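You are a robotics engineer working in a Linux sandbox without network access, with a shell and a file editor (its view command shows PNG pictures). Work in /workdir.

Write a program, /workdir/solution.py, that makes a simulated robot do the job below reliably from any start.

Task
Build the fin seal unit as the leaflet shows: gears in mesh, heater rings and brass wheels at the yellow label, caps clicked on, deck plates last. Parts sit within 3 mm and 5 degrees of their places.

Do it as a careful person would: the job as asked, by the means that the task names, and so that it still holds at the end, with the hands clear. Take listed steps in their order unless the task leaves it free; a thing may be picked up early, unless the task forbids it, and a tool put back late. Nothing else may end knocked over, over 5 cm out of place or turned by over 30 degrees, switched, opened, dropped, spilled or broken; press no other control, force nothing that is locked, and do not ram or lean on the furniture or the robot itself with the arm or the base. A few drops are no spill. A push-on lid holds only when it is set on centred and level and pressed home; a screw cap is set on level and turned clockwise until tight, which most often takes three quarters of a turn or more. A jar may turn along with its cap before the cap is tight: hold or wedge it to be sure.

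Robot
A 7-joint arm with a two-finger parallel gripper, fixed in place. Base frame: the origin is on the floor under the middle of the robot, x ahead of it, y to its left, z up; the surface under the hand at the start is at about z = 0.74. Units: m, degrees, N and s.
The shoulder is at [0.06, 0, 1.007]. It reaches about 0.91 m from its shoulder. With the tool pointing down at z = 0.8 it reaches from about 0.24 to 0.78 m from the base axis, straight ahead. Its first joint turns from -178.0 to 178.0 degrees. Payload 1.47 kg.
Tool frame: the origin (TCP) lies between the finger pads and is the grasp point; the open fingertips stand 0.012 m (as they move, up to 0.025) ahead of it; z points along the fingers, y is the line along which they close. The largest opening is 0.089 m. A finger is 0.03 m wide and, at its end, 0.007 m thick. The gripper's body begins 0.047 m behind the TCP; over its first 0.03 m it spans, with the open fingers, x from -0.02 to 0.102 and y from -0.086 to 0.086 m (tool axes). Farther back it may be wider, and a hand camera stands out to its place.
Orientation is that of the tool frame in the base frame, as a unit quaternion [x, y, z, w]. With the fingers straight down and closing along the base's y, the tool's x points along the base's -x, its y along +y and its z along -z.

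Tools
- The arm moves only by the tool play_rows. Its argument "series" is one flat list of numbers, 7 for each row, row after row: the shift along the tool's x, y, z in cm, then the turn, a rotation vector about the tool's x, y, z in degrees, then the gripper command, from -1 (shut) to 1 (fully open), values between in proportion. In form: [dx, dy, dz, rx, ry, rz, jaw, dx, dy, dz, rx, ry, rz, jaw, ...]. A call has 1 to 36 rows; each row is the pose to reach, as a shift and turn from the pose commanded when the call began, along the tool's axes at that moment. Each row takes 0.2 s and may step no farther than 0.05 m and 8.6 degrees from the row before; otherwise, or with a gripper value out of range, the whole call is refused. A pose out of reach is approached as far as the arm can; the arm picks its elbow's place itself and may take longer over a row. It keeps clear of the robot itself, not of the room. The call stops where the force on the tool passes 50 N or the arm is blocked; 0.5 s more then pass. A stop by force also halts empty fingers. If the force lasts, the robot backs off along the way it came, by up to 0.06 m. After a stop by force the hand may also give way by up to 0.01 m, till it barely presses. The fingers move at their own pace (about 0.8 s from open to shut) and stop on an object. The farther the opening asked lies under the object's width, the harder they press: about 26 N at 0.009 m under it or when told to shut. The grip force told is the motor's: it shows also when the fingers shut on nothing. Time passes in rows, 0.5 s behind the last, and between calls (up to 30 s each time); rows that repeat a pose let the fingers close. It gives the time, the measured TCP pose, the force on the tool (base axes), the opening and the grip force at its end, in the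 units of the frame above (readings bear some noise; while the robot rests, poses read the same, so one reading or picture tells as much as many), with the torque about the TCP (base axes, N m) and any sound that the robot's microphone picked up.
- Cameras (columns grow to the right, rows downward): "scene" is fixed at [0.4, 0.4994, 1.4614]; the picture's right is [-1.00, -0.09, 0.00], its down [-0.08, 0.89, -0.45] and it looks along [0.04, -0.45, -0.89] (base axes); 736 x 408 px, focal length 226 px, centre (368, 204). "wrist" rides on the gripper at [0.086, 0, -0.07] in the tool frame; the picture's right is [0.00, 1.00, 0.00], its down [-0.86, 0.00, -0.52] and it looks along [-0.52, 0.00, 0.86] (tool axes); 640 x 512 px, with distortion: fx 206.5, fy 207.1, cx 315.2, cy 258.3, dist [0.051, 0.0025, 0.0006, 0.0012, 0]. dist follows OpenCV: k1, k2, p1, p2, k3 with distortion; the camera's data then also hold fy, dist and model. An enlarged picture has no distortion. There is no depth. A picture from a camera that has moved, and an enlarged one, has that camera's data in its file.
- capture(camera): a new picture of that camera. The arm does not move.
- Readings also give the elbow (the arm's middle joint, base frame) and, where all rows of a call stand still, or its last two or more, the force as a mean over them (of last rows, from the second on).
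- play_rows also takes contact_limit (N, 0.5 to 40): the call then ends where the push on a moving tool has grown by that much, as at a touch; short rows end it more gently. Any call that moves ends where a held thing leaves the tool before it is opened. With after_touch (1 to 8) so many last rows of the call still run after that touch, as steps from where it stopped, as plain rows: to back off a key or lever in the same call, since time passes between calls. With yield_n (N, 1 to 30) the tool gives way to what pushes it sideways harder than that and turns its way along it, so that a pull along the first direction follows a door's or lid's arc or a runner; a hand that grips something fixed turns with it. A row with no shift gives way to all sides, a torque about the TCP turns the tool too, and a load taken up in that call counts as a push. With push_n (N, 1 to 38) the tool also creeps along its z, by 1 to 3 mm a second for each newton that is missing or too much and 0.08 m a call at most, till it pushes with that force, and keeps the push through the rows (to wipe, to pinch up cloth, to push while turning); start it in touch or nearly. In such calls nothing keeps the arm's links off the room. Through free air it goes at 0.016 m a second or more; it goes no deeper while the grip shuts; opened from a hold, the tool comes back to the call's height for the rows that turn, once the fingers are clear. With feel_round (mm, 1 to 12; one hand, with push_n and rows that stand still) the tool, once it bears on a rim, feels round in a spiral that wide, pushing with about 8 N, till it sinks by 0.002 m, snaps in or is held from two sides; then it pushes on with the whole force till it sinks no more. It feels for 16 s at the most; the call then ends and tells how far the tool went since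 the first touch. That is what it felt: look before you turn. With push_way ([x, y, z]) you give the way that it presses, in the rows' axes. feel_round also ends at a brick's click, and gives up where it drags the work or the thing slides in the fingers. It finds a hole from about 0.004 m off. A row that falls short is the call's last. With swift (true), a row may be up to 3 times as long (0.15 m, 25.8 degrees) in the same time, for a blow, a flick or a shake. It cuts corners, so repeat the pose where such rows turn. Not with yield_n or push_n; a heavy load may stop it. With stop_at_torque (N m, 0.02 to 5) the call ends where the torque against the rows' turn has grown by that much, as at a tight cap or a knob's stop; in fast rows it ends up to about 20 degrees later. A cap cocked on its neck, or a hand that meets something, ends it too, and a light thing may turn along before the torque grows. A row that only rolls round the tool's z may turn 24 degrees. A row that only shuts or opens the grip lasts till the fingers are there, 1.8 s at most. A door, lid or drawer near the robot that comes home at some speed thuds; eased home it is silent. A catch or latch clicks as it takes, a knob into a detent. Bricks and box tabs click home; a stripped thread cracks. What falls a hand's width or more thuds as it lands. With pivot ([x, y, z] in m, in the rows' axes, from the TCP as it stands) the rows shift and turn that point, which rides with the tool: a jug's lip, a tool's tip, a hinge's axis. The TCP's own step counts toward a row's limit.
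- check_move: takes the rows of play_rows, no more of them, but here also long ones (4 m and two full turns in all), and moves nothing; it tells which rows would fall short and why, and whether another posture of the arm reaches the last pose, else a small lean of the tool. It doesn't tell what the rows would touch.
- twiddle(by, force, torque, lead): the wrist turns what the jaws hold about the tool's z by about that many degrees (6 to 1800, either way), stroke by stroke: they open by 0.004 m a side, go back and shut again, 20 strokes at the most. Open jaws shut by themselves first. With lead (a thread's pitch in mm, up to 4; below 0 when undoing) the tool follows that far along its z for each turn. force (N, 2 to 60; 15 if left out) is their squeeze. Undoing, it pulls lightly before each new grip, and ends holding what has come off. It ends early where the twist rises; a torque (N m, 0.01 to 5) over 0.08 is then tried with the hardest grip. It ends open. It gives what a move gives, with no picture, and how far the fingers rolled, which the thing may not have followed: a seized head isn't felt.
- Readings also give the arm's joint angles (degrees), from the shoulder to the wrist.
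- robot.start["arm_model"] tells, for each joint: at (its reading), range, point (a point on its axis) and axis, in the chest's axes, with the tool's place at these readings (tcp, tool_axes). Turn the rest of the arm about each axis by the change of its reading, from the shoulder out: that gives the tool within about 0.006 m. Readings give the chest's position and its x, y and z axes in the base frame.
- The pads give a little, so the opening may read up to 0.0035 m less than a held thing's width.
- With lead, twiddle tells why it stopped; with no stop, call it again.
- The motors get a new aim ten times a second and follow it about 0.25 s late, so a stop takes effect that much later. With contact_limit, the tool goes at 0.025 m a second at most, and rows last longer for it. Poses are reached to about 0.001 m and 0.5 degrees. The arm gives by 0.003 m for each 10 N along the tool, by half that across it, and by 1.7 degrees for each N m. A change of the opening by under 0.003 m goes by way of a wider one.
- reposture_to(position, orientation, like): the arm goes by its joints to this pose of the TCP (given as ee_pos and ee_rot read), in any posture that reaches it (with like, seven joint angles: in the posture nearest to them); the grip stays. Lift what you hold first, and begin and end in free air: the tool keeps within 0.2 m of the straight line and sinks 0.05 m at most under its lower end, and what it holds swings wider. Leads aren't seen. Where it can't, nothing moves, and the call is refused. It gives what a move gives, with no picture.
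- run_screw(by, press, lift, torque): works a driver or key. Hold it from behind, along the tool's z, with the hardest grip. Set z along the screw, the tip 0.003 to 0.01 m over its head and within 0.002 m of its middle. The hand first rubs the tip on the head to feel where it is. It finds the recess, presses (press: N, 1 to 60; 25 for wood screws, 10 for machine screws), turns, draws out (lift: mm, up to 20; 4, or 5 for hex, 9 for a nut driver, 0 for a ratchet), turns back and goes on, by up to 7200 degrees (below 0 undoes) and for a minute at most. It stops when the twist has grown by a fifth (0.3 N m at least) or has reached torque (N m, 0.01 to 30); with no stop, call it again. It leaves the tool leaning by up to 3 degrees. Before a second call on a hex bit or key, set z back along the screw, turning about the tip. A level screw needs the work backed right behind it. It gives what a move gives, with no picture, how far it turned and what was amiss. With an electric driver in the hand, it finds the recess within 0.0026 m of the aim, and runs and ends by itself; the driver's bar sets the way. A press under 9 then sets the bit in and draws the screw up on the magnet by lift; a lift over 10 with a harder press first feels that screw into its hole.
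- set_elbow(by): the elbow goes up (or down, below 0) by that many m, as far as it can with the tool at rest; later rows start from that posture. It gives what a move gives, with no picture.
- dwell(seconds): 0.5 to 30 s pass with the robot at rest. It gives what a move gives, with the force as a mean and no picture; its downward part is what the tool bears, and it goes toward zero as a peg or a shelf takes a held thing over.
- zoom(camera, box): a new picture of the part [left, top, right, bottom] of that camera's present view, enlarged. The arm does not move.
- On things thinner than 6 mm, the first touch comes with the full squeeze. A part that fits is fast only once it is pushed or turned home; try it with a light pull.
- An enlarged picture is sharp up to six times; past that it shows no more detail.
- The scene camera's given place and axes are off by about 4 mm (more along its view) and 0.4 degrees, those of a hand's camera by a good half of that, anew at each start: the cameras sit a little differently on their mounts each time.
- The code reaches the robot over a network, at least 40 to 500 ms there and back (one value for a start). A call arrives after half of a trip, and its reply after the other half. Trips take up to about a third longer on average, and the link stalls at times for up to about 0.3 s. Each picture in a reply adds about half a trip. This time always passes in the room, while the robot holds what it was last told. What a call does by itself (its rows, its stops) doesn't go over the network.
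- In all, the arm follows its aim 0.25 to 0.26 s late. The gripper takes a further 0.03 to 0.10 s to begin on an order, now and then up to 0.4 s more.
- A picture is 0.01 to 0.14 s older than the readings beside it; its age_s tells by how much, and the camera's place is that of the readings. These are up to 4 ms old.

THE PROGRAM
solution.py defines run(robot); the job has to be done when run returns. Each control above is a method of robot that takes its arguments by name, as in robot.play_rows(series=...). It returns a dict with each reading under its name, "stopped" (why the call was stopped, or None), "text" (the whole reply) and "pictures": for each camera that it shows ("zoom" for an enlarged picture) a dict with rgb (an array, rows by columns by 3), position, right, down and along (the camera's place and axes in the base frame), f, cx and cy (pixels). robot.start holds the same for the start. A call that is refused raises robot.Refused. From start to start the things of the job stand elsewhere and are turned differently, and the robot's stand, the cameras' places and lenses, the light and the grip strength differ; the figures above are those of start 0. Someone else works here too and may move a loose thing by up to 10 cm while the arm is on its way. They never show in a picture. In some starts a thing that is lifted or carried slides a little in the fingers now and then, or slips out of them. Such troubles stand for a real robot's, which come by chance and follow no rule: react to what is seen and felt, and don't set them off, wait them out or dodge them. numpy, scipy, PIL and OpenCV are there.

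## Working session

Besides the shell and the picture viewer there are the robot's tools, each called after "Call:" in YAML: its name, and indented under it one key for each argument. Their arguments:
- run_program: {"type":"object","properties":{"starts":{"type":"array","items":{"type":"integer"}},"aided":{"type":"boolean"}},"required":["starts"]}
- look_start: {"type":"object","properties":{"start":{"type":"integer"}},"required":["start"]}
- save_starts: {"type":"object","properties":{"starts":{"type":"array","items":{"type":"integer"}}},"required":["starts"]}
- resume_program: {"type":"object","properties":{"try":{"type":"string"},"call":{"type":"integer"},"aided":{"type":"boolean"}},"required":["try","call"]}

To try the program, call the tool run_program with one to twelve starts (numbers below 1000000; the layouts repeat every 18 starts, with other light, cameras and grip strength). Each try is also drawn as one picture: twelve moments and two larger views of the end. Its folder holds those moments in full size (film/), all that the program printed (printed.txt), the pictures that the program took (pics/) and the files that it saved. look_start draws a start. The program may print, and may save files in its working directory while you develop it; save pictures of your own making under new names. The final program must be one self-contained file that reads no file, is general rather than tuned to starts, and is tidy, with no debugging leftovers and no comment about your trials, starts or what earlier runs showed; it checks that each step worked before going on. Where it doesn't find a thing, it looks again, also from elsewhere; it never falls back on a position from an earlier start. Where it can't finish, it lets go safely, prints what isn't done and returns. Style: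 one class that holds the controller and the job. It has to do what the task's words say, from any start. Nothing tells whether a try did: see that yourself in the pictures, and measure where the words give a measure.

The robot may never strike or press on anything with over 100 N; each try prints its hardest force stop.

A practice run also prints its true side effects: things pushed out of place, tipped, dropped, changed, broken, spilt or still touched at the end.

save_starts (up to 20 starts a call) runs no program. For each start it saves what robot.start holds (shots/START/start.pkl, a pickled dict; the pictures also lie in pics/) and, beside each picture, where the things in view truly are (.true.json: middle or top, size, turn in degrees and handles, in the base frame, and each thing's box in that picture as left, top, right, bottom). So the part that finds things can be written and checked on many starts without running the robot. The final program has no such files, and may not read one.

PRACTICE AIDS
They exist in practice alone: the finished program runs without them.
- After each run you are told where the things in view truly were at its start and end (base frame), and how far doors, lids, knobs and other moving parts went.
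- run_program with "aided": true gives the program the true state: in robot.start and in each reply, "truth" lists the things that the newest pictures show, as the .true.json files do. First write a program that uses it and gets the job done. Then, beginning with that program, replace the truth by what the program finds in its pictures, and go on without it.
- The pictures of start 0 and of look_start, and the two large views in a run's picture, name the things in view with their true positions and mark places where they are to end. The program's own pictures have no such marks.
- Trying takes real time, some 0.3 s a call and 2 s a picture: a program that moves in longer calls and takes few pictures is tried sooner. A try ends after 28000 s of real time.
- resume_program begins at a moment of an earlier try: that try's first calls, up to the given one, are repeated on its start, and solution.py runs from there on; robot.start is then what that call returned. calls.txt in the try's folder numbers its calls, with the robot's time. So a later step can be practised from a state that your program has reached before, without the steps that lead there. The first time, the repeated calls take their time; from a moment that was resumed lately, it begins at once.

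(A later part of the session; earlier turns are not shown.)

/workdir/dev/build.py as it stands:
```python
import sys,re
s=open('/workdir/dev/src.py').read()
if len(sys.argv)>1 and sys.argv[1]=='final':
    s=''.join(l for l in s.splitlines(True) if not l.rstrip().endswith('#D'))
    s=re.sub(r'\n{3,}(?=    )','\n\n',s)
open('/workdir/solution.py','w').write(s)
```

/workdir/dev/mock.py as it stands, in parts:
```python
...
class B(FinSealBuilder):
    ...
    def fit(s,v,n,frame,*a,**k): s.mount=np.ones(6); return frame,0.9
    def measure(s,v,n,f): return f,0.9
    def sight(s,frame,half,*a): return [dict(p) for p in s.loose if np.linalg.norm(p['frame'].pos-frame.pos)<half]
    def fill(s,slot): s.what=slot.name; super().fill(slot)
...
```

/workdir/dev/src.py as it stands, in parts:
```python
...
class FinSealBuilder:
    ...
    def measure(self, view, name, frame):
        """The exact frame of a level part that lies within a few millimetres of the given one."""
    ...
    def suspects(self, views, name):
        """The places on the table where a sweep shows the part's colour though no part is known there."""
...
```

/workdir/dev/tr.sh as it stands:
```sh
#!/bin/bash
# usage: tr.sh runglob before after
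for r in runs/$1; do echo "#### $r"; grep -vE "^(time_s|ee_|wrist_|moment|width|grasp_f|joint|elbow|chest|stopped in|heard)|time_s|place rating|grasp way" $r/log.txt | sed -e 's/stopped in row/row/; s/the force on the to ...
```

```bash
cd /workdir && cat dev/e11.py dev/off.py dev/sh.py && ls /tmp/st_*.pkl | wc -l
```

```text
from off import *
import multiprocessing as mp
os.environ['OMP_NUM_THREADS']='1'; cv2.setNumThreads(1)
TN={'steel gear':'steel gear','nylon idler gear':'idler','heater ring':'heater ring','plain spacer':'spacer','brass sealing wheel':'brass wheel','green pulling wheel':'green wheel','shaft cap':'cap','deck plate':'deck plate'}
def cases():
    out=[]
    for r in sorted(glob.glob('runs/014_*')):
        for t in sorted(glob.glob(r+'/t*_*_*.pkl')):
            n=int(os.path.basename(t)[1:4]); out.append((r,n,t))
    return out
def load(c):
    r,n,t=c; b=make(); fs=[glob.glob(f'{r}/v{k:03d}_*')[0] for k in range(n-4,n+1)]
    d=pickle.load(open(fs[0],'rb')); b.tone=d['tone']
    lay=pickle.load(open(f'pics/lay{int(r[-4:])%18:02d}.pkl','rb')); b.bare=lay['bare']; b.leaflet=lay['leaflet']
    vs=[view(b,f) for f in fs]; b.loose=[dict(name=a,frame=Frame(*f),score=s) for a,f,s in d['loose'] ]
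    name=[k for k in KINDS if k.replace(' ','')==t[:-4].split('_')[-1]][0]
    if '_unit_' in t: c0=b.base.pos
    else:
        v=vs[4]; c0=v['position']+v['axes'][2]*(b.table+.03-v['position'][2])/v['axes'][2][2]
    return b,vs,name,c0,pickle.load(open(t,'rb'))
def one(c):
    b,vs,name,c0,truth=load(c); t0=time.time(); b.loose=[p for p in b.loose if p['name']!=name]; b.weigh(vs[:4],name); b.log=io.StringIO(); res=b.any_lying(vs[:4],name,c0,0.16); dt=time.time()-t0
    tr=[x for x in truth if TN.get(x['name'])==name]; out=[]; ims=[]
    for p in res:
        mid=b.place(p['frame'],[0,0,KINDS[name].height/2]); tilt=np.degrees(np.arccos(p['frame'].rot.apply(UP)[2]))
        near=min(tr,key=lambda x:np.linalg.norm(mid-x['centre']),default=None); e=np.linalg.norm(mid-near['centre'])*1000 if near else 999
        out.append(f"[c{p['c']:.2f} o{p['o']:.2f} v{p['v']:.2f} z{(mid[2]-b.table)*1000:.0f} t{tilt:.0f}"+(f"/{near['tilt']} e{e:.1f}]" if e<25 else "]"))
    pickle.dump([(p['name'],tuple(p['frame']),p['c'],p['o']) for p in res],open(f'/tmp/st_{c[0][-4:]}_{c[1]}.pkl','wb'))
    return f"{c[0][-4:]}:{c[1]} {'U' if '_unit_' in c[2] else 'T'} {name[:6]} {dt:.0f}s "+' '.join(out)
if __name__=='__main__':
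    cs=[c for c in cases() if any(k in c[2] or k==f'{c[0][-4:]}:{c[1]}' for k in sys.argv[1].split(','))]
    with mp.Pool(os.cpu_count()) as p:
        for l in p.imap(one,cs): print(l,flush=True)
import sys,glob,pickle,time,json,os,io; sys.path.insert(0,'/workdir/dev')
from src import *
import src
from PIL import Image
class Fake:
    def __init__(s): s.start=pickle.load(open('/workdir/shots/0/start.pkl','rb'))
def make():
    cwd=os.getcwd(); os.chdir('/tmp'); b=FinSealBuilder(Fake()); os.chdir(cwd); b.log=sys.stdout; return b
def view(b,f):
    d=pickle.load(open(f,'rb')); b.mount=d['mount'].copy(); b.table=d['table']; b.base=d['base'] and Frame(*d['base'])
    b.state=dict(b.state,ee_pos=d['tool'][0],ee_rot=d['tool'][1].as_quat(),width=d['width'])
    b.held=d.get("held") and Held(d["held"][0],Frame(*d["held"][1]),Frame(*d["held"][1]),KINDS[d["held"][0]].grip); b.done=[SLOTS[i] for i in d.get("done",[])]
    v=b.prepare(d['picture']); v['raw']=d['picture']['rgb']; return v
def draw(b,v,name,frame,gain=1):
    im=np.clip(v['raw'].astype(float)*gain,0,255).astype(np.uint8).copy(); e=b.visible(v,name,frame)
    for u in b.project(v,b.place(frame,e[:,:3])): cv2.circle(im,(int(round(u[0])),int(round(u[1]))),1,(0,255,0),-1)
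    return im
def sheet(ims,out,cols=4,sc=0.6):
    w,h=int(640*sc),int(512*sc); rows=(len(ims)+cols-1)//cols; S=np.zeros((h*rows,w*cols,3),np.uint8)
    for i,im in enumerate(ims):
        t=None
        if isinstance(im,tuple): im,t=im
        k=min(w/im.shape[1],h/im.shape[0]); im=cv2.resize(im,None,fx=k,fy=k,interpolation=cv2.INTER_AREA)[:h,:w].copy()
        if t: cv2.putText(im,str(t),(3,13),0,0.45,(255,255,0),1)
        S[(i//cols)*h:(i//cols)*h+im.shape[0],(i%cols)*w:(i%cols)*w+im.shape[1]]=im
    Image.fromarray(S).save(out)
from off import *
run,tag=sys.argv[1:3]; cols=int(sys.argv[3]) if len(sys.argv)>3 else 5; sc=float(sys.argv[4]) if len(sys.argv)>4 else 0.5
fs=[]
for t in tag.split(','):
    if t[0].isdigit():
        a,_,b=t.partition('-'); fs+=[f for k in range(int(a),int(b or a)+1) for f in glob.glob(f'runs/{run}/v{k:03d}_*.pkl')]
    else: fs+=sorted(glob.glob(f'runs/{run}/v*_{t}.pkl'))
sheet([(pickle.load(open(f,'rb'))['picture']['rgb'],os.path.basename(f)[:-4]) for f in fs],'pics/a.png',cols,sc)
64
```

```bash
cd /workdir && python3 - <<'E'
s=open('dev/mock.py').read()
s=s.replace("    def measure(s,v,n,f): return f,0.9\n","    def measure(s,v,n,f): return f,(1.2 if n=='cap' else 0.9)\n    def suspects(s,*a): return []\n")
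open('dev/mock.py','w').write(s)
E
cd /workdir && (cd dev && timeout 550 python3 mock.py 0,5,11 2>&1 | tail -20); python3 -m pyflakes dev/src.py 2>&1 | head
```

```text
0 19 grasp [-0.3 -0.1] place [2.8 2.8] pd 1 {'reach': (np.float64(10.9), 'idler'), 'leaf': (np.float64(19.4), 'cap'), 'turn': (np.float64(22.9), 'cap'), 'rmin': (np.float64(333.1), 'deck plate')} 32
5 19 grasp [-0.4 -0.3] place [2.5 2.6] pd 5 {'reach': (np.float64(0.3), 'cap'), 'leaf': (np.float64(40.2), 'idler'), 'turn': (np.float64(0.2), 'brass wheel'), 'rmin': (np.float64(365.9), 'deck plate')} 32
11 19 grasp [0.2 0.4] place [2.6 2.6] pd 2 {'reach': (np.float64(13.0), 'cap'), 'leaf': (np.float64(14.9), 'cap'), 'turn': (np.float64(5.7), 'brass wheel'), 'rmin': (np.float64(335.3), 'steel gear')} 25
python3.13: No module named pyflakes
```

```bash
cd /workdir && python3 dev/build.py
```

```text
(no output)
```

Call:
run_program:
  starts: [54,55,56,57,58,59,60,61,62,63,64,65]

```text
start 54: the program ran to its end; ended at 947 s after 513 calls; force stops 0; side effects: none; picture: runs/016_start54/film.png
truly, at the start (base frame, m): fin seal base middle [0.611, 0.106, 0.783], turned 92.0 degrees; steel gear middle [0.435, 0.3, 0.749], turned -90.0 degrees; plain spacer middle [0.514, 0.64, 0.747], turned -48.0 degrees; green pulling wheel middle [0.508, -0.161, 0.746], turned 45.0 degrees; steel gear middle [0.36, 0.308, 0.749], turned 96.0 degrees; plain spacer middle [0.378, 0.385, 0.747], turned 127.0 degrees; green pulling wheel middle [0.484, -0.077, 0.746], turned 20.0 degrees; steel gear middle [0.552, 0.301, 0.749], turned 168.0 degrees; heater ring middle [0.531, -0.416, 0.747], turned 105.0 degrees; brass sealing wheel middle [0.4, -0.195, 0.746], turned 85.0 degrees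; steel gear middle [0.538, 0.409, 0.749], turned -45.0 degrees; heater ring middle [0.601, -0.184, 0.747], turned 82.0 degrees; brass sealing wheel middle [0.603, -0.112, 0.746], turned 139.0 degrees; nylon idler gear middle [0.69, 0.287, 0.749], turned -78.0 degrees; deck plate middle [0.393, 0.115, 0.75], turned -81.0 degrees; deck plate middle [0.476, 0.1, 0.75], turned -90.0 degrees
truly, at the end (base frame, m): fin seal base middle [0.611, 0.106, 0.783], turned 92.0 degrees; green pulling wheel middle [0.588, 0.061, 0.796], turned 153.0 degrees; steel gear middle [0.588, 0.061, 0.766], turned 66.0 degrees; green pulling wheel middle [0.637, 0.062, 0.796], turned 80.0 degrees; steel gear middle [0.585, 0.151, 0.766], turned 155.0 degrees; brass sealing wheel middle [0.635, 0.152, 0.796], turned 168.0 degrees; brass sealing wheel middle [0.585, 0.151, 0.796], turned -130.0 degrees; nylon idler gear middle [0.586, 0.105, 0.766], turned -111.0 degrees; deck plate middle [0.64, 0.107, 0.83], turned -88.0 degrees; deck plate middle [0.583, 0.105, 0.83], turned 92.0 degrees
steel gear: the steel gear does not lie as it was seen

start 55: the program ran to its end; ended at 760 s after 493 calls; force stops 0; side effects: none; picture: runs/016_start55/film.png
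truly, at the start (base frame, m): fin seal base middle [0.6, -0.05, 0.783], turned -90.0 degrees; steel gear middle [0.439, 0.155, 0.749], turned -126.0 degrees; plain spacer middle [0.558, 0.366, 0.747], turned 157.0 degrees; green pulling wheel middle [0.431, -0.213, 0.746], turned 178.0 degrees; steel gear middle [0.432, 0.255, 0.749], turned -91.0 degrees; plain spacer middle [0.708, 0.202, 0.747], turned -45.0 degrees; green pulling wheel middle [0.553, -0.255, 0.746], turned -165.0 degrees; steel gear middle [0.552, 0.135, 0.749], turned 80.0 degrees; heater ring middle [0.381, -0.454, 0.747], turned 171.0 degrees; brass sealing wheel middle [0.412, -0.317, 0.746], turned -90.0 degrees; steel gear middle [0.535, 0.242, 0.749], turned -169.0 degrees; heater ring middle [0.448, -0.491, 0.747], turned -88.0 degrees; brass sealing wheel middle [0.567, -0.331, 0.746], turned -107.0 degrees; nylon idler gear middle [0.718, 0.096, 0.749], turned 115.0 degrees; deck plate middle [0.387, -0.05, 0.75], turned -88.0 degrees; deck plate middle [0.476, -0.05, 0.75], turned -90.0 degrees
truly, at the end (base frame, m): fin seal base middle [0.6, -0.05, 0.783], turned -90.0 degrees; steel gear middle [0.625, -0.095, 0.766], turned -153.0 degrees; green pulling wheel middle [0.575, -0.005, 0.796], turned 169.0 degrees; steel gear middle [0.625, -0.006, 0.766], turned -116.0 degrees; green pulling wheel middle [0.625, -0.005, 0.796], turned -71.0 degrees; steel gear middle [0.575, -0.095, 0.766], turned 54.0 degrees; brass sealing wheel middle [0.575, -0.095, 0.796], turned -100.0 degrees; steel gear middle [0.575, -0.005, 0.766], turned 162.0 degrees; heater ring middle [0.625, -0.095, 0.783], turned 14.0 degrees; brass sealing wheel middle [0.625, -0.095, 0.796], turned -166.0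 degrees; nylon idler gear middle [0.625, -0.05, 0.766], turned 112.0 degrees; deck plate middle [0.572, -0.051, 0.83], turned 90.0 degrees; deck plate middle [0.628, -0.051, 0.83], turned -90.0 degrees

start 56: the program ran to its end; ended at 877 s after 470 calls; force stops 0; side effects: none; picture: runs/016_start56/film.png
truly, at the start (base frame, m): fin seal base middle [0.673, -0.122, 0.783], turned -99.0 degrees; steel gear middle [0.463, 0.053, 0.749], turned -109.0 degrees; plain spacer middle [0.413, 0.224, 0.747], turned -32.0 degrees; green pulling wheel middle [0.404, -0.341, 0.746], turned 179.0 degrees; steel gear middle [0.485, 0.196, 0.749], turned 28.0 degrees; plain spacer middle [0.439, 0.338, 0.747], turned 59.0 degrees; green pulling wheel middle [0.582, -0.314, 0.746], turned -16.0 degrees; steel gear middle [0.593, 0.07, 0.749], turned -51.0 degrees; heater ring middle [0.448, -0.496, 0.747], turned -88.0 degrees; brass sealing wheel middle [0.491, -0.34, 0.746], turned -89.0 degrees; steel gear middle [0.611, 0.229, 0.749], turned -44.0 degrees; heater ring middle [0.642, -0.476, 0.747], turned -78.0 degrees; brass sealing wheel middle [0.494, -0.418, 0.746], turned -129.0 degrees; nylon idler gear middle [0.685, 0.073, 0.749], turned 140.0 degrees; deck plate middle [0.448, -0.159, 0.75], turned -91.0 degrees; deck plate middle [0.532, -0.131, 0.75], turned -93.0 degrees
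truly, at the end (base frame, m): fin seal base middle [0.673, -0.122, 0.783], turned -99.0 degrees; steel gear middle [0.641, -0.163, 0.766], turned -135.0 degrees; green pulling wheel middle [0.705, -0.081, 0.796], turned -47.0 degrees; steel gear middle [0.655, -0.074, 0.766], turned -9.0 degrees; green pulling wheel middle [0.655, -0.074, 0.796], turned 52.0 degrees; steel gear middle [0.705, -0.081, 0.766], turned -53.0 degrees; brass sealing wheel middle [0.691, -0.17, 0.796], turned 20.0 degrees; steel gear middle [0.691, -0.17, 0.766], turned -72.0 degrees; heater ring middle [0.641, -0.163, 0.783], turned -12.0 degrees; brass sealing wheel middle [0.641, -0.163, 0.796], turned -148.0 degrees; nylon idler gear middle [0.698, -0.126, 0.766], turned 126.0 degrees; deck plate middle [0.701, -0.127, 0.83], turned -99.0 degrees; deck plate middle [0.646, -0.118, 0.83], turned 81.0 degrees

start 57: the program ran to its end; ended at 1008 s after 575 calls; force stops 0; side effects: none; picture: runs/016_start57/film.png
truly, at the start (base frame, m): fin seal base middle [0.589, 0.306, 0.783], turned 125.0 degrees; steel gear middle [0.303, 0.313, 0.749], turned 68.0 degrees; plain spacer middle [0.16, 0.571, 0.747], turned -103.0 degrees; green pulling wheel middle [0.615, 0.001, 0.746], turned 40.0 degrees; steel gear middle [0.2, 0.474, 0.749], turned 109.0 degrees; plain spacer middle [0.461, 0.407, 0.747], turned 61.0 degrees; green pulling wheel middle [0.648, 0.107, 0.746], turned -43.0 degrees; steel gear middle [0.373, 0.381, 0.749], turned -34.0 degrees; heater ring middle [0.731, -0.215, 0.747], turned -112.0 degrees; brass sealing wheel middle [0.681, -0.064, 0.746], turned 71.0 degrees; steel gear middle [0.306, 0.511, 0.749], turned 27.0 degrees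; heater ring middle [0.789, -0.071, 0.747], turned -50.0 degrees; brass sealing wheel middle [0.708, 0.036, 0.746], turned 101.0 degrees; nylon idler gear middle [0.42, 0.45, 0.749], turned 26.0 degrees; deck plate middle [0.442, 0.093, 0.75], turned -45.0 degrees; deck plate middle [0.496, 0.147, 0.75], turned -41.0 degrees
truly, at the end (base frame, m): fin seal base middle [0.589, 0.306, 0.783], turned 125.0 degrees; green pulling wheel middle [0.594, 0.255, 0.796], turned 164.0 degrees; steel gear middle [0.543, 0.328, 0.766], turned 64.0 degrees; green pulling wheel middle [0.635, 0.283, 0.796], turned -63.0 degrees; brass sealing wheel middle [0.543, 0.329, 0.796], turned -160.0 degrees; steel gear middle [0.595, 0.255, 0.766], turned -8.0 degrees; brass sealing wheel middle [0.584, 0.357, 0.796], turned -171.0 degrees; nylon idler gear middle [0.569, 0.292, 0.766], turned 13.0 degrees; deck plate middle [0.566, 0.29, 0.83], turned 125.0 degrees; deck plate middle [0.613, 0.322, 0.83], turned -55.0 degrees
steel gear: the steel gear does not lie as it was seen
steel gear: the steel gear is not where it was seen
brass wheel: the brass wheel slipped out of the fingers

start 58: the program ran to its end; ended at 841 s after 521 calls; force stops 0; side effects: none; picture: runs/016_start58/film.png
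truly, at the start (base frame, m): fin seal base middle [0.614, -0.201, 0.783], turned -90.0 degrees; steel gear middle [0.416, -0.016, 0.749], turned -100.0 degrees; plain spacer middle [0.548, 0.283, 0.747], turned 107.0 degrees; green pulling wheel middle [0.376, -0.391, 0.746], turned -101.0 degrees; steel gear middle [0.441, 0.075, 0.749], turned 37.0 degrees; plain spacer middle [0.528, 0.239, 0.747], turned -118.0 degrees; green pulling wheel middle [0.546, -0.413, 0.746], turned -50.0 degrees; steel gear middle [0.549, -0.018, 0.749], turned -84.0 degrees; heater ring middle [0.504, -0.561, 0.747], turned 11.0 degrees; brass sealing wheel middle [0.458, -0.442, 0.746], turned -49.0 degrees; steel gear middle [0.553, 0.163, 0.749], turned 15.0 degrees; heater ring middle [0.487, -0.631, 0.747], turned 50.0 degrees; brass sealing wheel middle [0.585, -0.5, 0.746], turned 119.0 degrees; nylon idler gear middle [0.634, 0.057, 0.749], turned 95.0 degrees; deck plate middle [0.376, -0.195, 0.75], turned -90.0 degrees; deck plate middle [0.47, -0.191, 0.75], turned -84.0 degrees
truly, at the end (base frame, m): fin seal base middle [0.614, -0.201, 0.783], turned -90.0 degrees; steel gear middle [0.589, -0.246, 0.766], turned -109.0 degrees; green pulling wheel middle [0.64, -0.156, 0.796], turned -135.0 degrees; steel gear middle [0.64, -0.156, 0.766], turned 9.0 degrees; green pulling wheel middle [0.589, -0.155, 0.796], turned -35.0 degrees; steel gear middle [0.589, -0.155, 0.766], turned -108.0 degrees; brass sealing wheel middle [0.639, -0.246, 0.796], turned -68.0 degrees; steel gear middle [0.639, -0.246, 0.766], turned -9.0 degrees; heater ring middle [0.639, -0.246, 0.783], turned 53.0 degrees; brass sealing wheel middle [0.589, -0.245, 0.796], turned 104.0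 degrees; nylon idler gear middle [0.639, -0.201, 0.766], turned 90.0 degrees; deck plate middle [0.586, -0.201, 0.83], turned 90.0 degrees; deck plate middle [0.642, -0.201, 0.83], turned -90.0 degrees; fin seal leaflet middle [0.818, -0.141, 0.873], turned -93.0 degrees
steel gear: the steel gear does not lie as it was seen

start 59: the program ran to its end; ended at 1084 s after 582 calls; force stops 0; side effects: none; picture: runs/016_start59/film.png
truly, at the start (base frame, m): fin seal base middle [0.525, 0.428, 0.783], turned -54.0 degrees; steel gear middle [0.233, 0.409, 0.749], turned 81.0 degrees; plain spacer middle [0.164, 0.438, 0.747], turned -105.0 degrees; green pulling wheel middle [0.514, 0.168, 0.746], turned 51.0 degrees; steel gear middle [0.15, 0.516, 0.749], turned 43.0 degrees; plain spacer middle [0.105, 0.67, 0.747], turned -62.0 degrees; green pulling wheel middle [0.578, 0.226, 0.746], turned -40.0 degrees; steel gear middle [0.359, 0.549, 0.749], turned -16.0 degrees; heater ring middle [0.732, 0.047, 0.747], turned -7.0 degrees; brass sealing wheel middle [0.619, 0.1, 0.746], turned -80.0 degrees; steel gear middle [0.276, 0.498, 0.749], turned 173.0 degrees; heater ring middle [0.863, 0.109, 0.747], turned 162.0 degrees; brass sealing wheel middle [0.689, 0.252, 0.746], turned -173.0 degrees; nylon idler gear middle [0.412, 0.657, 0.749], turned -172.0 degrees; deck plate middle [0.337, 0.27, 0.75], turned -44.0 degrees; deck plate middle [0.407, 0.337, 0.75], turned -45.0 degrees
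truly, at the end (base frame, m): fin seal base middle [0.525, 0.428, 0.783], turned -54.0 degrees; steel gear middle [0.518, 0.479, 0.766], turned 46.0 degrees; green pulling wheel middle [0.479, 0.449, 0.796], turned 110.0 degrees; steel gear middle [0.572, 0.407, 0.766], turned 10.0 degrees; green pulling wheel middle [0.518, 0.479, 0.796], turned 42.0 degrees; steel gear middle [0.478, 0.449, 0.766], turned -35.0 degrees; heater ring middle [0.532, 0.377, 0.783], turned 59.0 degrees; brass sealing wheel middle [0.572, 0.407, 0.796], turned 59.0 degrees; steel gear middle [0.532, 0.377, 0.766], turned 144.0 degrees; brass sealing wheel middle [0.532, 0.377, 0.796], turned -106.0 degrees; nylon idler gear middle [0.546, 0.443, 0.766], turned 126.0 degrees; deck plate middle [0.503, 0.411, 0.83], turned 127.0 degrees; deck plate middle [0.548, 0.445, 0.83], turned -53.0 degrees; shaft cap middle [0.519, 0.479, 0.81], turned -104.0 degrees
steel gear: the steel gear does not lie as it was seen
idler: the idler is not where it was seen

start 60: the program ran to its end; ended at 995 s after 597 calls; force stops 0; side effects: none; picture: runs/016_start60/film.png
truly, at the start (base frame, m): fin seal base middle [0.672, -0.03, 0.783], turned -74.0 degrees; steel gear middle [0.441, 0.176, 0.749], turned -161.0 degrees; plain spacer middle [0.677, 0.19, 0.747], turned 122.0 degrees; green pulling wheel middle [0.419, -0.326, 0.746], turned 174.0 degrees; steel gear middle [0.428, 0.294, 0.749], turned -125.0 degrees; plain spacer middle [0.619, 0.382, 0.747], turned 180.0 degrees; green pulling wheel middle [0.502, -0.27, 0.746], turned 154.0 degrees; steel gear middle [0.558, 0.154, 0.749], turned 0.0 degrees; heater ring middle [0.519, -0.435, 0.747],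 turned 82.0 degrees; brass sealing wheel middle [0.523, -0.356, 0.746], turned -107.0 degrees; steel gear middle [0.537, 0.279, 0.749], turned -87.0 degrees; heater ring middle [0.646, -0.499, 0.747], turned 125.0 degrees; brass sealing wheel middle [0.61, -0.367, 0.746], turned 10.0 degrees; nylon idler gear middle [0.757, 0.189, 0.749], turned -176.0 degrees; deck plate middle [0.433, -0.026, 0.75], turned -94.0 degrees; deck plate middle [0.521, -0.084, 0.75], turned -87.0 degrees
truly, at the end (base frame, m): fin seal base middle [0.672, -0.03, 0.783], turned -74.0 degrees; steel gear middle [0.708, -0.066, 0.766], turned 169.0 degrees; green pulling wheel middle [0.683, 0.02, 0.796], turned 156.0 degrees; steel gear middle [0.683, 0.021, 0.766], turned -138.0 degrees; green pulling wheel middle [0.635, 0.006, 0.796], turned 154.0 degrees; steel gear middle [0.66, -0.08, 0.766], turned -2.0 degrees; heater ring middle [0.708, -0.066, 0.783], turned -167.0 degrees; brass sealing wheel middle [0.66, -0.08, 0.796], turned -109.0 degrees; steel gear middle [0.635, 0.006, 0.766], turned -110.0 degrees; brass sealing wheel middle [0.708, -0.066, 0.796], turned -93.0 degrees; nylon idler gear middle [0.696, -0.023, 0.766], turned 173.0 degrees; deck plate middle [0.699, -0.022, 0.83], turned -74.0 degrees; deck plate middle [0.645, -0.037, 0.83], turned 106.0 degrees
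steel gear: the steel gear does not lie as it was seen
solution.py:1011: RuntimeWarning: invalid value encountered in divide
  outline += ((across - along) / (across + along + 0.02) * shown).sum(1) / shown.sum(1)
idler: the idler is not where it was seen
brass wheel: the brass wheel sits badly in the fingers

start 61: the program ran to its end; ended at 728 s after 481 calls; force stops 0; side effects: none; picture: runs/016_start61/film.png
truly, at the start (base frame, m): fin seal base middle [0.446, 0.46, 0.783], turned 136.0 degrees; steel gear middle [0.152, 0.397, 0.749], turned -93.0 degrees; plain spacer middle [0.056, 0.525, 0.747], turned 32.0 degrees; green pulling wheel middle [0.478, 0.153, 0.746], turned 54.0 degrees; steel gear middle [0.138, 0.523, 0.749], turned -133.0 degrees; plain spacer middle [0.009, 0.494, 0.747], turned -139.0 degrees; green pulling wheel middle [0.55, 0.279, 0.746], turned -37.0 degrees; steel gear middle [0.25, 0.529, 0.749], turned 160.0 degrees; heater ring middle [0.751, 0.021, 0.747], turned 136.0 degrees; brass sealing wheel middle [0.525, 0.09, 0.746], turned 54.0 degrees; steel gear middle [0.2, 0.598, 0.749], turned 36.0 degrees; heater ring middle [0.665, 0.219, 0.747], turned 112.0 degrees; brass sealing wheel middle [0.589, 0.168, 0.746], turned -34.0 degrees; nylon idler gear middle [0.309, 0.597, 0.749], turned -46.0 degrees; deck plate middle [0.268, 0.257, 0.75], turned -44.0 degrees; deck plate middle [0.354, 0.312, 0.75], turned -47.0 degrees
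truly, at the end (base frame, m): fin seal base middle [0.446, 0.46, 0.783], turned 136.0 degrees; steel gear middle [0.431, 0.509, 0.766], turned -115.0 degrees; green pulling wheel middle [0.461, 0.41, 0.796], turned 5.0 degrees; green pulling wheel middle [0.496, 0.447, 0.796], turned -37.0 degrees; steel gear middle [0.396, 0.473, 0.766], turned 145.0 degrees; brass sealing wheel middle [0.431, 0.509, 0.796], turned 142.0 degrees; steel gear middle [0.461, 0.411, 0.766], turned 2.0 degrees; heater ring middle [0.396, 0.473, 0.783], turned 7.0 degrees; brass sealing wheel middle [0.396, 0.473, 0.796], turned 70.0 degrees; nylon idler gear middle [0.429, 0.442, 0.766], turned -66.0 degrees; deck plate middle [0.466, 0.48, 0.83], turned -44.0 degrees; deck plate middle [0.426, 0.44, 0.83], turned 136.0 degrees
spacer: the spacer is not between the fingers

start 62: the program ran to its end; ended at 2123 s after 979 calls; force stops 0; side effects: none; picture: runs/016_start62/film.png
truly, at the start (base frame, m): fin seal base middle [0.648, -0.035, 0.783], turned -89.0 degrees; steel gear middle [0.453, 0.129, 0.749], turned 8.0 degrees; plain spacer middle [0.582, 0.291, 0.747], turned 147.0 degrees; green pulling wheel middle [0.456, -0.272, 0.746], turned -100.0 degrees; steel gear middle [0.473, 0.335, 0.749], turned 124.0 degrees; plain spacer middle [0.781, 0.221, 0.747], turned 60.0 degrees; green pulling wheel middle [0.542, -0.273, 0.746], turned 173.0 degrees; steel gear middle [0.653, 0.161, 0.749], turned -88.0 degrees; heater ring middle [0.486, -0.466, 0.747], turned -29.0 degrees; brass sealing wheel middle [0.466, -0.392, 0.746], turned 132.0 degrees; steel gear middle [0.573, 0.147, 0.749], turned -175.0 degrees; heater ring middle [0.571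, -0.482, 0.747], turned -67.0 degrees; brass sealing wheel middle [0.66, -0.335, 0.746], turned 97.0 degrees; nylon idler gear middle [0.724, 0.171, 0.749], turned 95.0 degrees; deck plate middle [0.44, -0.051, 0.75], turned -100.0 degrees; deck plate middle [0.537, -0.044, 0.75], turned -90.0 degrees
truly, at the end (base frame, m): fin seal base middle [0.648, -0.035, 0.783], turned -89.0 degrees; steel gear middle [0.622, 0.01, 0.766], turned -18.0 degrees; green pulling wheel middle [0.622, 0.01, 0.796], turned -20.0 degrees; steel gear middle [0.624, -0.081, 0.766], turned 72.0 degrees; green pulling wheel middle [0.672, 0.011, 0.796], turned 132.0 degrees; steel gear middle [0.674, -0.08, 0.766], turned -117.0 degrees; heater ring middle [0.674, -0.08, 0.783], turned -30.0 degrees; brass sealing wheel middle [0.624, -0.081, 0.796], turned 120.0 degrees; steel gear middle [0.672, 0.011, 0.766], turned 172.0 degrees; heater ring middle [0.624, -0.08, 0.783], turned -163.0 degrees; brass sealing wheel middle [0.674, -0.079, 0.796], turned 38.0 degrees; nylon idler gear middle [0.673, -0.035, 0.766], turned 23.0 degrees; deck plate middle [0.44, -0.051, 0.75], turned -100.0 degrees; deck plate middle [0.537, -0.044, 0.75], turned -90.0 degrees; shaft cap middle [0.682, 0.055, 0.768], turned -9.0 degrees; shaft cap middle [0.624, -0.08, 0.81], turned -79.0 degrees
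idler: the idler is not where it was seen
idler: the idler is not where it was seen
idler: the idler is not where it was seen
cap: the cap slipped out of the fingers
cap: no cap was found
cap: no cap was found
cap: no cap was found
cap: no cap was found
cap: no cap was found
cap: no cap was found
Stopped: the cap could not be fitted. Not fitted: cap, deck plate, deck plate

start 63: the program ran to its end; ended at 872 s after 546 calls; force stops 0; side effects: none; picture: runs/016_start63/film.png
truly, at the start (base frame, m): fin seal base middle [0.729, -0.055, 0.783], turned -98.0 degrees; steel gear middle [0.542, 0.146, 0.749], turned 179.0 degrees; plain spacer middle [0.478, 0.352, 0.747], turned 166.0 degrees; green pulling wheel middle [0.483, -0.253, 0.746], turned -129.0 degrees; steel gear middle [0.515, 0.265, 0.749], turned -96.0 degrees; plain spacer middle [0.498, 0.205, 0.747], turned -50.0 degrees; green pulling wheel middle [0.606, -0.277, 0.746], turned -159.0 degrees; steel gear middle [0.644, 0.144, 0.749], turned 59.0 degrees; heater ring middle [0.514, -0.505, 0.747], turned 89.0 degrees; brass sealing wheel middle [0.485, -0.361, 0.746], turned 75.0 degrees; steel gear middle [0.641, 0.251, 0.749], turned -131.0 degrees; heater ring middle [0.664, -0.551, 0.747], turned -155.0 degrees; brass sealing wheel middle [0.608, -0.384, 0.746], turned -144.0 degrees; nylon idler gear middle [0.792, 0.164, 0.749], turned 81.0 degrees; deck plate middle [0.483, -0.042, 0.75], turned -83.0 degrees; deck plate middle [0.579, -0.086, 0.75], turned -92.0 degrees
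truly, at the end (base frame, m): fin seal base middle [0.729, -0.055, 0.783], turned -98.0 degrees; steel gear middle [0.76, -0.014, 0.766], turned 163.0 degrees; green pulling wheel middle [0.711, -0.007, 0.796], turned -60.0 degrees; steel gear middle [0.747, -0.103, 0.766], turned -125.0 degrees; green pulling wheel middle [0.76, -0.014, 0.796], turned -49.0 degrees; steel gear middle [0.698, -0.096, 0.766], turned 64.0 degrees; heater ring middle [0.698, -0.096, 0.783], turned 165.0 degrees; brass sealing wheel middle [0.747, -0.103, 0.796], turned 9.0 degrees; steel gear middle [0.711, -0.007, 0.766], turned -152.0 degrees; heater ring middle [0.747, -0.104, 0.783], turned -38.0 degrees; brass sealing wheel middle [0.698, -0.096, 0.796], turned -171.0 degrees; nylon idler gear middle [0.754, -0.059, 0.766], turned 57.0 degrees; deck plate middle [0.756, -0.059, 0.83], turned -98.0 degrees; deck plate middle [0.702, -0.052, 0.83], turned 82.0 degrees

start 64: the program ran to its end; ended at 814 s after 522 calls; force stops 0; side effects: none; picture: runs/016_start64/film.png
truly, at the start (base frame, m): fin seal base middle [0.639, -0.012, 0.783], turned 82.0 degrees; steel gear middle [0.416, 0.196, 0.749], turned 106.0 degrees; plain spacer middle [0.386, 0.274, 0.747], turned 20.0 degrees; green pulling wheel middle [0.406, -0.27, 0.746], turned -47.0 degrees; steel gear middle [0.462, 0.408, 0.749], turned -105.0 degrees; plain spacer middle [0.501, 0.245, 0.747], turned -143.0 degrees; green pulling wheel middle [0.527, -0.197, 0.746], turned -79.0 degrees; steel gear middle [0.571, 0.195, 0.749], turned 66.0 degrees; heater ring middle [0.386, -0.422, 0.747], turned -122.0 degrees; brass sealing wheel middle [0.458, -0.357, 0.746], turned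 72.0 degrees; steel gear middle [0.599, 0.35, 0.749], turned 30.0 degrees; heater ring middle [0.533, -0.398, 0.747], turned -73.0 degrees; brass sealing wheel middle [0.607, -0.358, 0.746], turned -22.0 degrees; nylon idler gear middle [0.648, 0.169, 0.749], turned 91.0 degrees; deck plate middle [0.383, -0.007, 0.75], turned -94.0 degrees; deck plate middle [0.49, -0.009, 0.75], turned -92.0 degrees
truly, at the end (base frame, m): fin seal base middle [0.639, -0.012, 0.783], turned 82.0 degrees; green pulling wheel middle [0.608, -0.052, 0.796], turned -92.0 degrees; steel gear middle [0.621, 0.036, 0.766], turned -143.0 degrees; green pulling wheel middle [0.657, -0.059, 0.796], turned -61.0 degrees; brass sealing wheel middle [0.621, 0.037, 0.796], turned 179.0 degrees; steel gear middle [0.608, -0.053, 0.766], turned -18.0 degrees; brass sealing wheel middle [0.67, 0.029, 0.796], turned 60.0 degrees; nylon idler gear middle [0.614, -0.008, 0.766], turned 58.0 degrees; deck plate middle [0.667, -0.015, 0.83], turned -98.0 degrees; deck plate middle [0.611, -0.008, 0.83], turned 82.0 degrees

start 65: the program ran to its end; ended at 1169 s after 627 calls; force stops 0; side effects: none; picture: runs/016_start65/film.png
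truly, at the start (base frame, m): fin seal base middle [0.622, -0.109, 0.783], turned -92.0 degrees; steel gear middle [0.382, 0.099, 0.749], turned -29.0 degrees; plain spacer middle [0.422, 0.239, 0.747], turned 28.0 degrees; green pulling wheel middle [0.461, -0.291, 0.746], turned -19.0 degrees; steel gear middle [0.335, 0.218, 0.749], turned -50.0 degrees; plain spacer middle [0.766, 0.226, 0.747], turned -6.0 degrees; green pulling wheel middle [0.53, -0.288, 0.746], turned -92.0 degrees; steel gear middle [0.558, 0.076, 0.749], turned -79.0 degrees; heater ring middle [0.421, -0.524, 0.747], turned -89.0 degrees; brass sealing wheel middle [0.375, -0.346, 0.746], turned -39.0 degrees; steel gear middle [0.557, 0.182, 0.749], turned -72.0 degrees; heater ring middle [0.549, -0.472, 0.747], turned 81.0 degrees; brass sealing wheel middle [0.466, -0.376, 0.746], turned 49.0 degrees; nylon idler gear middle [0.709, 0.147, 0.749], turned -155.0 degrees; deck plate middle [0.399, -0.114, 0.75], turned -91.0 degrees; deck plate middle [0.475, -0.081, 0.75], turned -88.0 degrees
truly, at the end (base frame, m): fin seal base middle [0.622, -0.109, 0.783], turned -92.0 degrees; steel gear middle [0.595, -0.153, 0.766], turned -56.0 degrees; green pulling wheel middle [0.649, -0.065, 0.796], turned -63.0 degrees; steel gear middle [0.599, -0.063, 0.766], turned -93.0 degrees; green pulling wheel middle [0.598, -0.063, 0.796], turned -98.0 degrees; steel gear middle [0.648, -0.065, 0.766], turned -46.0 degrees; brass sealing wheel middle [0.595, -0.153, 0.796], turned -43.0 degrees; steel gear middle [0.644, -0.155, 0.766], turned -102.0 degrees; brass sealing wheel middle [0.645, -0.155, 0.796], turned 21.0 degrees; nylon idler gear middle [0.647, -0.11, 0.766], turned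 -158.0 degrees; deck plate middle [0.594, -0.108, 0.83], turned 87.0 degrees; deck plate middle [0.65, -0.11, 0.83], turned -93.0 degrees
steel gear: the steel gear slipped out of the fingers
heater ring: the heater ring does not lie as it was seen
cap: the cap slipped out of the fingers
cap: the fingers met something beside the cap
cap: the fingers met something beside the cap
cap: the fingers met something beside the cap
cap: the fingers met something beside the cap
```

```bash
cd /workdir; dev/tr.sh '016_start5[4789]' 5 6 200
```

```text
#### runs/016_start54
[186s p34] map [('deck ', 0.9, 476, 100), ('deck ', 0.89, 392, 116), ('steel', 1.0, 362, 308), ('steel', 0.99, 539, 409), ('brass', 1.0, 603, -114), ('brass', 1.0, 401, -195), ('green', 0.96, 483, -78
[202s p35] sight [('steel', 0.99, 362, 308), ('space', 0.98, 379, 384), ('space', 0.98, 381, 384)]
[202s p35]    mend [4.2, -0.5, 41.2, 132.6, 0.8, 47.8, -90.8]
[207s p35]    posture None [44.0, 4.2, 1.8, 103.4, -0.3, 72.4, -89.9]
[213s p36] measured steel gear 0.0 [357.15 310.62 739.32] 6.0 moved [-5.  3.  0.]
[213s p36] TROUBLE the steel gear does not lie as it was seen
[229s p40] lying steel gear 1.1480136 0.808 0.116 [223.73 190.86 762.84] lean 48.051 True
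[229s p40] lying steel gear 1.0148904 0.841 0.048 [272.02 202.14 767.9 ] lean 26.282 True
[229s p40] lying steel gear 0.99644345 0.773 0.163 [297.68 324.03 777.18] lean 106.077 True
[229s p40] lying steel gear 0.98178244 0.944 0.054 [270.34 391.64 759.82] lean 28.089 True
[252s p41] sight [('steel', 0.46, 461, 307), ('steel', 0.92, 537, 411), ('cap', 0.68, 637, 354), ('cap', 1.0, 610, 407)]
[259s p42] measured steel gear 0.956 [537.66 409.   739.32] 9.168 moved [ 1.12 -2.08  0.  ]
#### runs/016_start57
[14s p7] map [('deck ', 0.9, 492, 144), ('deck ', 0.89, 440, 92), ('steel', 1.0, 371, 378), ('steel', 1.0, 302, 310), ('steel', 1.0, 304, 507), ('steel', 1.0, 197, 471), ('brass', 1.0, 704, 37), ('bra
[54s p12] calibrated 0.775 [589.04 305.86 739.93] -235.2 [ 0.17  0.02 -0.25] [ 3.28 -0.14 -1.37]
[54s p12] == Slot(name='steel gear', xy=(0.045, -0.025), z=0.017, turn=0)
[60s p13] sight [('steel', 0.99, 301, 313), ('steel', 0.96, 372, 382), ('idler', 0.67, 420, 450), ('space', 0.98, 462, 408), ('space', 0.52, 420, 455)]
[65s p14] measured steel gear 0.005 [374.45 386.75 739.93] 16.0 moved [2.36 4.66 0.  ]
[65s p14] TROUBLE the steel gear does not lie as it was seen
[80s p18] lying steel gear 1.1260732 0.521 0.304 [236.86 220.69 762.35] lean 71.854 True
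[80s p18] lying steel gear 0.8424288 0.871 0.431 [303.25 313.31 750.64] lean 3.014 False
[80s p18] lying steel gear 0.82630575 0.821 0.37 [328.89 432.98 749.33] lean 2.17 False
[80s p18] lying steel gear 0.7043097 0.027 0.311 [207.39 262.35 761.21] lean 46.557 True
[115s p20]    mend [6.2, -43.6, 42.2, 147.6, 29.6, 70.5, -67.4]
[119s p20]    posture None [51.5, 4.4, 4.2, 103.0, -0.4, 72.8, -40.3]
[125s p22] lying steel gear 1.0769683 0.799 0.204 [189.35 169.72 768.88] lean 100.358 True
[125s p22] lying steel gear 1.0363855 0.793 0.17 [219.9  205.82 762.9 ] lean 107.551 True
[125s p22] lying steel gear 1.017044 0.825 0.107 [177.9  236.77 762.03] lean 90.159 True
[125s p22] lying steel gear 0.9995978 0.788 0.163 [262.65 164.44 758.99] lean 107.469 True
[125s p22] TROUBLE the steel gear is not where it was seen
[154s p26] lying steel gear 1.2731081 0.797 0.28 [187.79 112.8  777.52] lean 100.13 True
[154s p26] lying steel gear 1.2717729 0.871 0.207 [ 85.8  237.6  763.21] lean 69.311 True
[154s p26] lying steel gear 1.2560567 0.804 0.206 [143.55 123.29 790.02] lean 101.258 True
[154s p26] lying steel gear 1.2064948 0.775 0.194 [109.58 314.69 764.13] lean 109.198 True
[171s p27] sight [('steel', 0.99, 304, 312), ('steel', 0.99, 304, 314)]
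[175s p28] measured steel gear 0.912 [303.39 312.94 739.93] 13.708 moved [-0.44  0.49  0.  ]
--
[587s p94] map [('deck ', 0.88, 440, 92), ('deck ', 0.84, 496, 148), ('brass', 1.0, 680, -65), ('brass', 0.99, 706, 35), ('green', 0.97, 648, 107), ('green', 0.93, 615, -1), ('cap', 0.99, 737, 193), (
[607s p95] sight [('brass', 1.0, 681, -64), ('brass', 0.56, 613, 0), ('brass', 0.57, 615, 0), ('brass', 0.56, 616, 0), ('brass', 0.57, 613, 1), ('brass', 0.57, 615, 1), ('brass', 0.56, 616, 1), ('bras
[613s p96] measured brass wheel 0.992 [681.31 -63.84 739.93] 0.0 moved [0.02 0.17 0.  ]
[618s p96] gripped 0.048 26.8 [-1.5, -0.6, 1.0] [-0.01, -0.01, 0.0] [ 0.06  0.01 -0.2 ]
[620s p96]    stopped: row 5: the held thing left the tool heard None F [-0.9, -0.5, -0.2] [680.1 -63.1 881.5] [-9.3, 34.3, 4.5, 83.6, -2.5, 62.2, -88.5]
[620s p96] TROUBLE the brass wheel slipped out of the fingers
[633s p100] lying brass wheel 0.86194134 0.834 0.728 [682.86 -63.91 748.03] lean 1.311 False
[633s p100] lying brass wheel 0.84363157 0.808 0.682 [708.05  35.6  747.85] lean 4.004 False
[633s p100] lying brass wheel 0.41293287 0.027 0.199 [575.89  88.79 772.16] lean 56.607 True
[633s p100] lying brass wheel 0.40287077 -0.022 0.201 [520.83  33.65 774.25] lean 70.815 True
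[666s p101] sight [('brass', 0.65, 682, -63), ('brass', 0.52, 612, 1), ('brass', 0.55, 614, 1), ('brass', 0.46, 611, 2), ('brass', 0.53, 612, 2), ('brass', 0.57, 614, 2), ('brass', 0.56, 615, 2), ('br
[671s p102] measured brass wheel 0.895 [707.4   36.71 739.93] 0.0 moved [-0.63  1.71  0.  ]
#### runs/016_start58
[90s p16]   down [-0.05 -0.01 -0.02] [0.5, 0.3, 0.4] [0.05, -0.01, -0.01]
[93s p17] seated 0.807 [ 0.22 -0.29  0.79]
[93s p17] == Slot(name='steel gear', xy=(0.045, 0.025), z=0.017, turn=9)
[101s p18] sight [('steel', 0.99, 549, -18), ('steel', 0.59, 441, 74), ('idler', 0.61, 635, 58)]
[106s p19] measured steel gear 0.0 [548.56 -13.76 739.48] 6.0 moved [-0.5  4.5  0. ]
[106s p19] TROUBLE the steel gear does not lie as it was seen
[122s p23] lying steel gear 0.84642845 0.848 0.403 [440.54  74.85 750.43] lean 3.32 False
[122s p23] lying steel gear 0.82950556 0.834 0.407 [612.66   4.36 748.91] lean 1.249 False
[122s p23] lying steel gear 0.3869539 -0.107 0.302 [379.52 -18.33 807.68] lean 45.467 True
[122s p23] lying steel gear 0.32883343 0.084 0.227 [404.65 -97.96 838.88] lean 80.178 True
[152s p24] sight [('steel', 0.95, 553, 165), ('heate', 0.44, 526, 241), ('heate', 0.41, 527, 241), ('space', 0.99, 526, 241)]
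[156s p25] measured steel gear 0.965 [553.17 164.38 739.48] 14.614 moved [ 0.1  -0.76  0.  ]
#### runs/016_start59
[18s p7] map [('deck ', 0.9, 404, 340), ('deck ', 0.87, 336, 272), ('steel', 1.0, 229, 410), ('steel', 1.0, 271, 498), ('steel', 1.0, 354, 550), ('steel', 1.0, 145, 515), ('brass', 1.0, 689, 254), ('b
[60s p12] calibrated 0.857 [525.19 428.07 739.08] -53.081 [ 0.27 -0.35  0.73] [-1.12 -0.04  0.48]
[60s p12] == Slot(name='steel gear', xy=(0.045, -0.025), z=0.017, turn=0)
[65s p13] sight [('steel', 0.96, 231, 410), ('steel', 0.99, 275, 499), ('steel', 0.47, 150, 512), ('space', 0.99, 161, 438)]
[71s p14] measured steel gear 0.211 [231.37 407.86 739.08] 8.832 moved [ 0.43 -2.16  0.  ]
[71s p14] TROUBLE the steel gear does not lie as it was seen
[87s p18] lying steel gear 1.2716442 0.853 0.18 [149.05 298.6  790.54] lean 50.157 True
[87s p18] lying steel gear 1.1116974 0.745 0.212 [154.93 243.88 763.22] lean 127.481 True
[87s p18] lying steel gear 1.0749794 0.946 0.046 [ 90.32 375.48 774.32] lean 27.121 True
[87s p18] lying steel gear 1.0663838 0.83 0.19 [228.01 250.27 760.94] lean 89.943 True
[120s p19] sight [('steel', 0.9, 214, 429), ('steel', 0.97, 277, 498), ('steel', 0.99, 359, 551), ('space', 0.79, 164, 436), ('cap', 0.98, 266, 603)]
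[126s p20] measured steel gear 0.951 [276.77 498.27 739.08] 11.74 moved [0.01 0.15 0.  ]
--
[326s p50] measured idler 0.918 [411.89 656.94 739.08] 9.109 moved [0.76 2.39 0.  ]
[331s p50] gripped 0.021 20.2 [-0.3, 0.5, 2.2] [-0.01, 0.04, 0.01] [ 0.05 -0.56  1.33]
[341s p50]    stopped: row 5: touch heard None F [-0.5, 0.3, -0.4] [373.6 582.1 779.2] [48.3, 42.6, 17.7, 95.2, -42.1, 32.2, 61.5]
[341s p50] put down [372.89 581.65 738.88] lean 0.0 left [ 0.06  0.28 -0.2 ] [48.3, 42.6, 17.7, 95.2, -42.1, 32.2, 61.5]
[351s p52] sight [('idler', 0.52, 373, 580), ('space', 0.64, 377, 580), ('cap', 0.65, 268, 604)]
[351s p52] TROUBLE the idler is not where it was seen
[352s p52]    mend [33.8, 52.9, 48.5, 67.6, -38.1, 74.8, -72.0]
[356s p52]    posture None [58.4, 4.4, 3.6, 103.1, -0.5, 72.5, -89.7]
[369s p56] lying idler 0.70999026 0.472 0.138 [418.31 437.61 758.56] lean 74.468 True
[369s p56] lying idler 0.5333249 0.311 0.112 [389.24 475.5  763.14] lean 73.587 True
[369s p56] lying idler 0.47250882 0.178 0.15 [435.16 546.57 757.58] lean 57.352 True
[369s p56] lying idler 0.4719852 0.066 0.265 [314.4  431.75 752.13] lean 118.455 True
```

```bash
cd /workdir/dev && cd .. && python3 dev/sh.py 016_start54 35-40 3 0.62
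```

```text
(no output)
```

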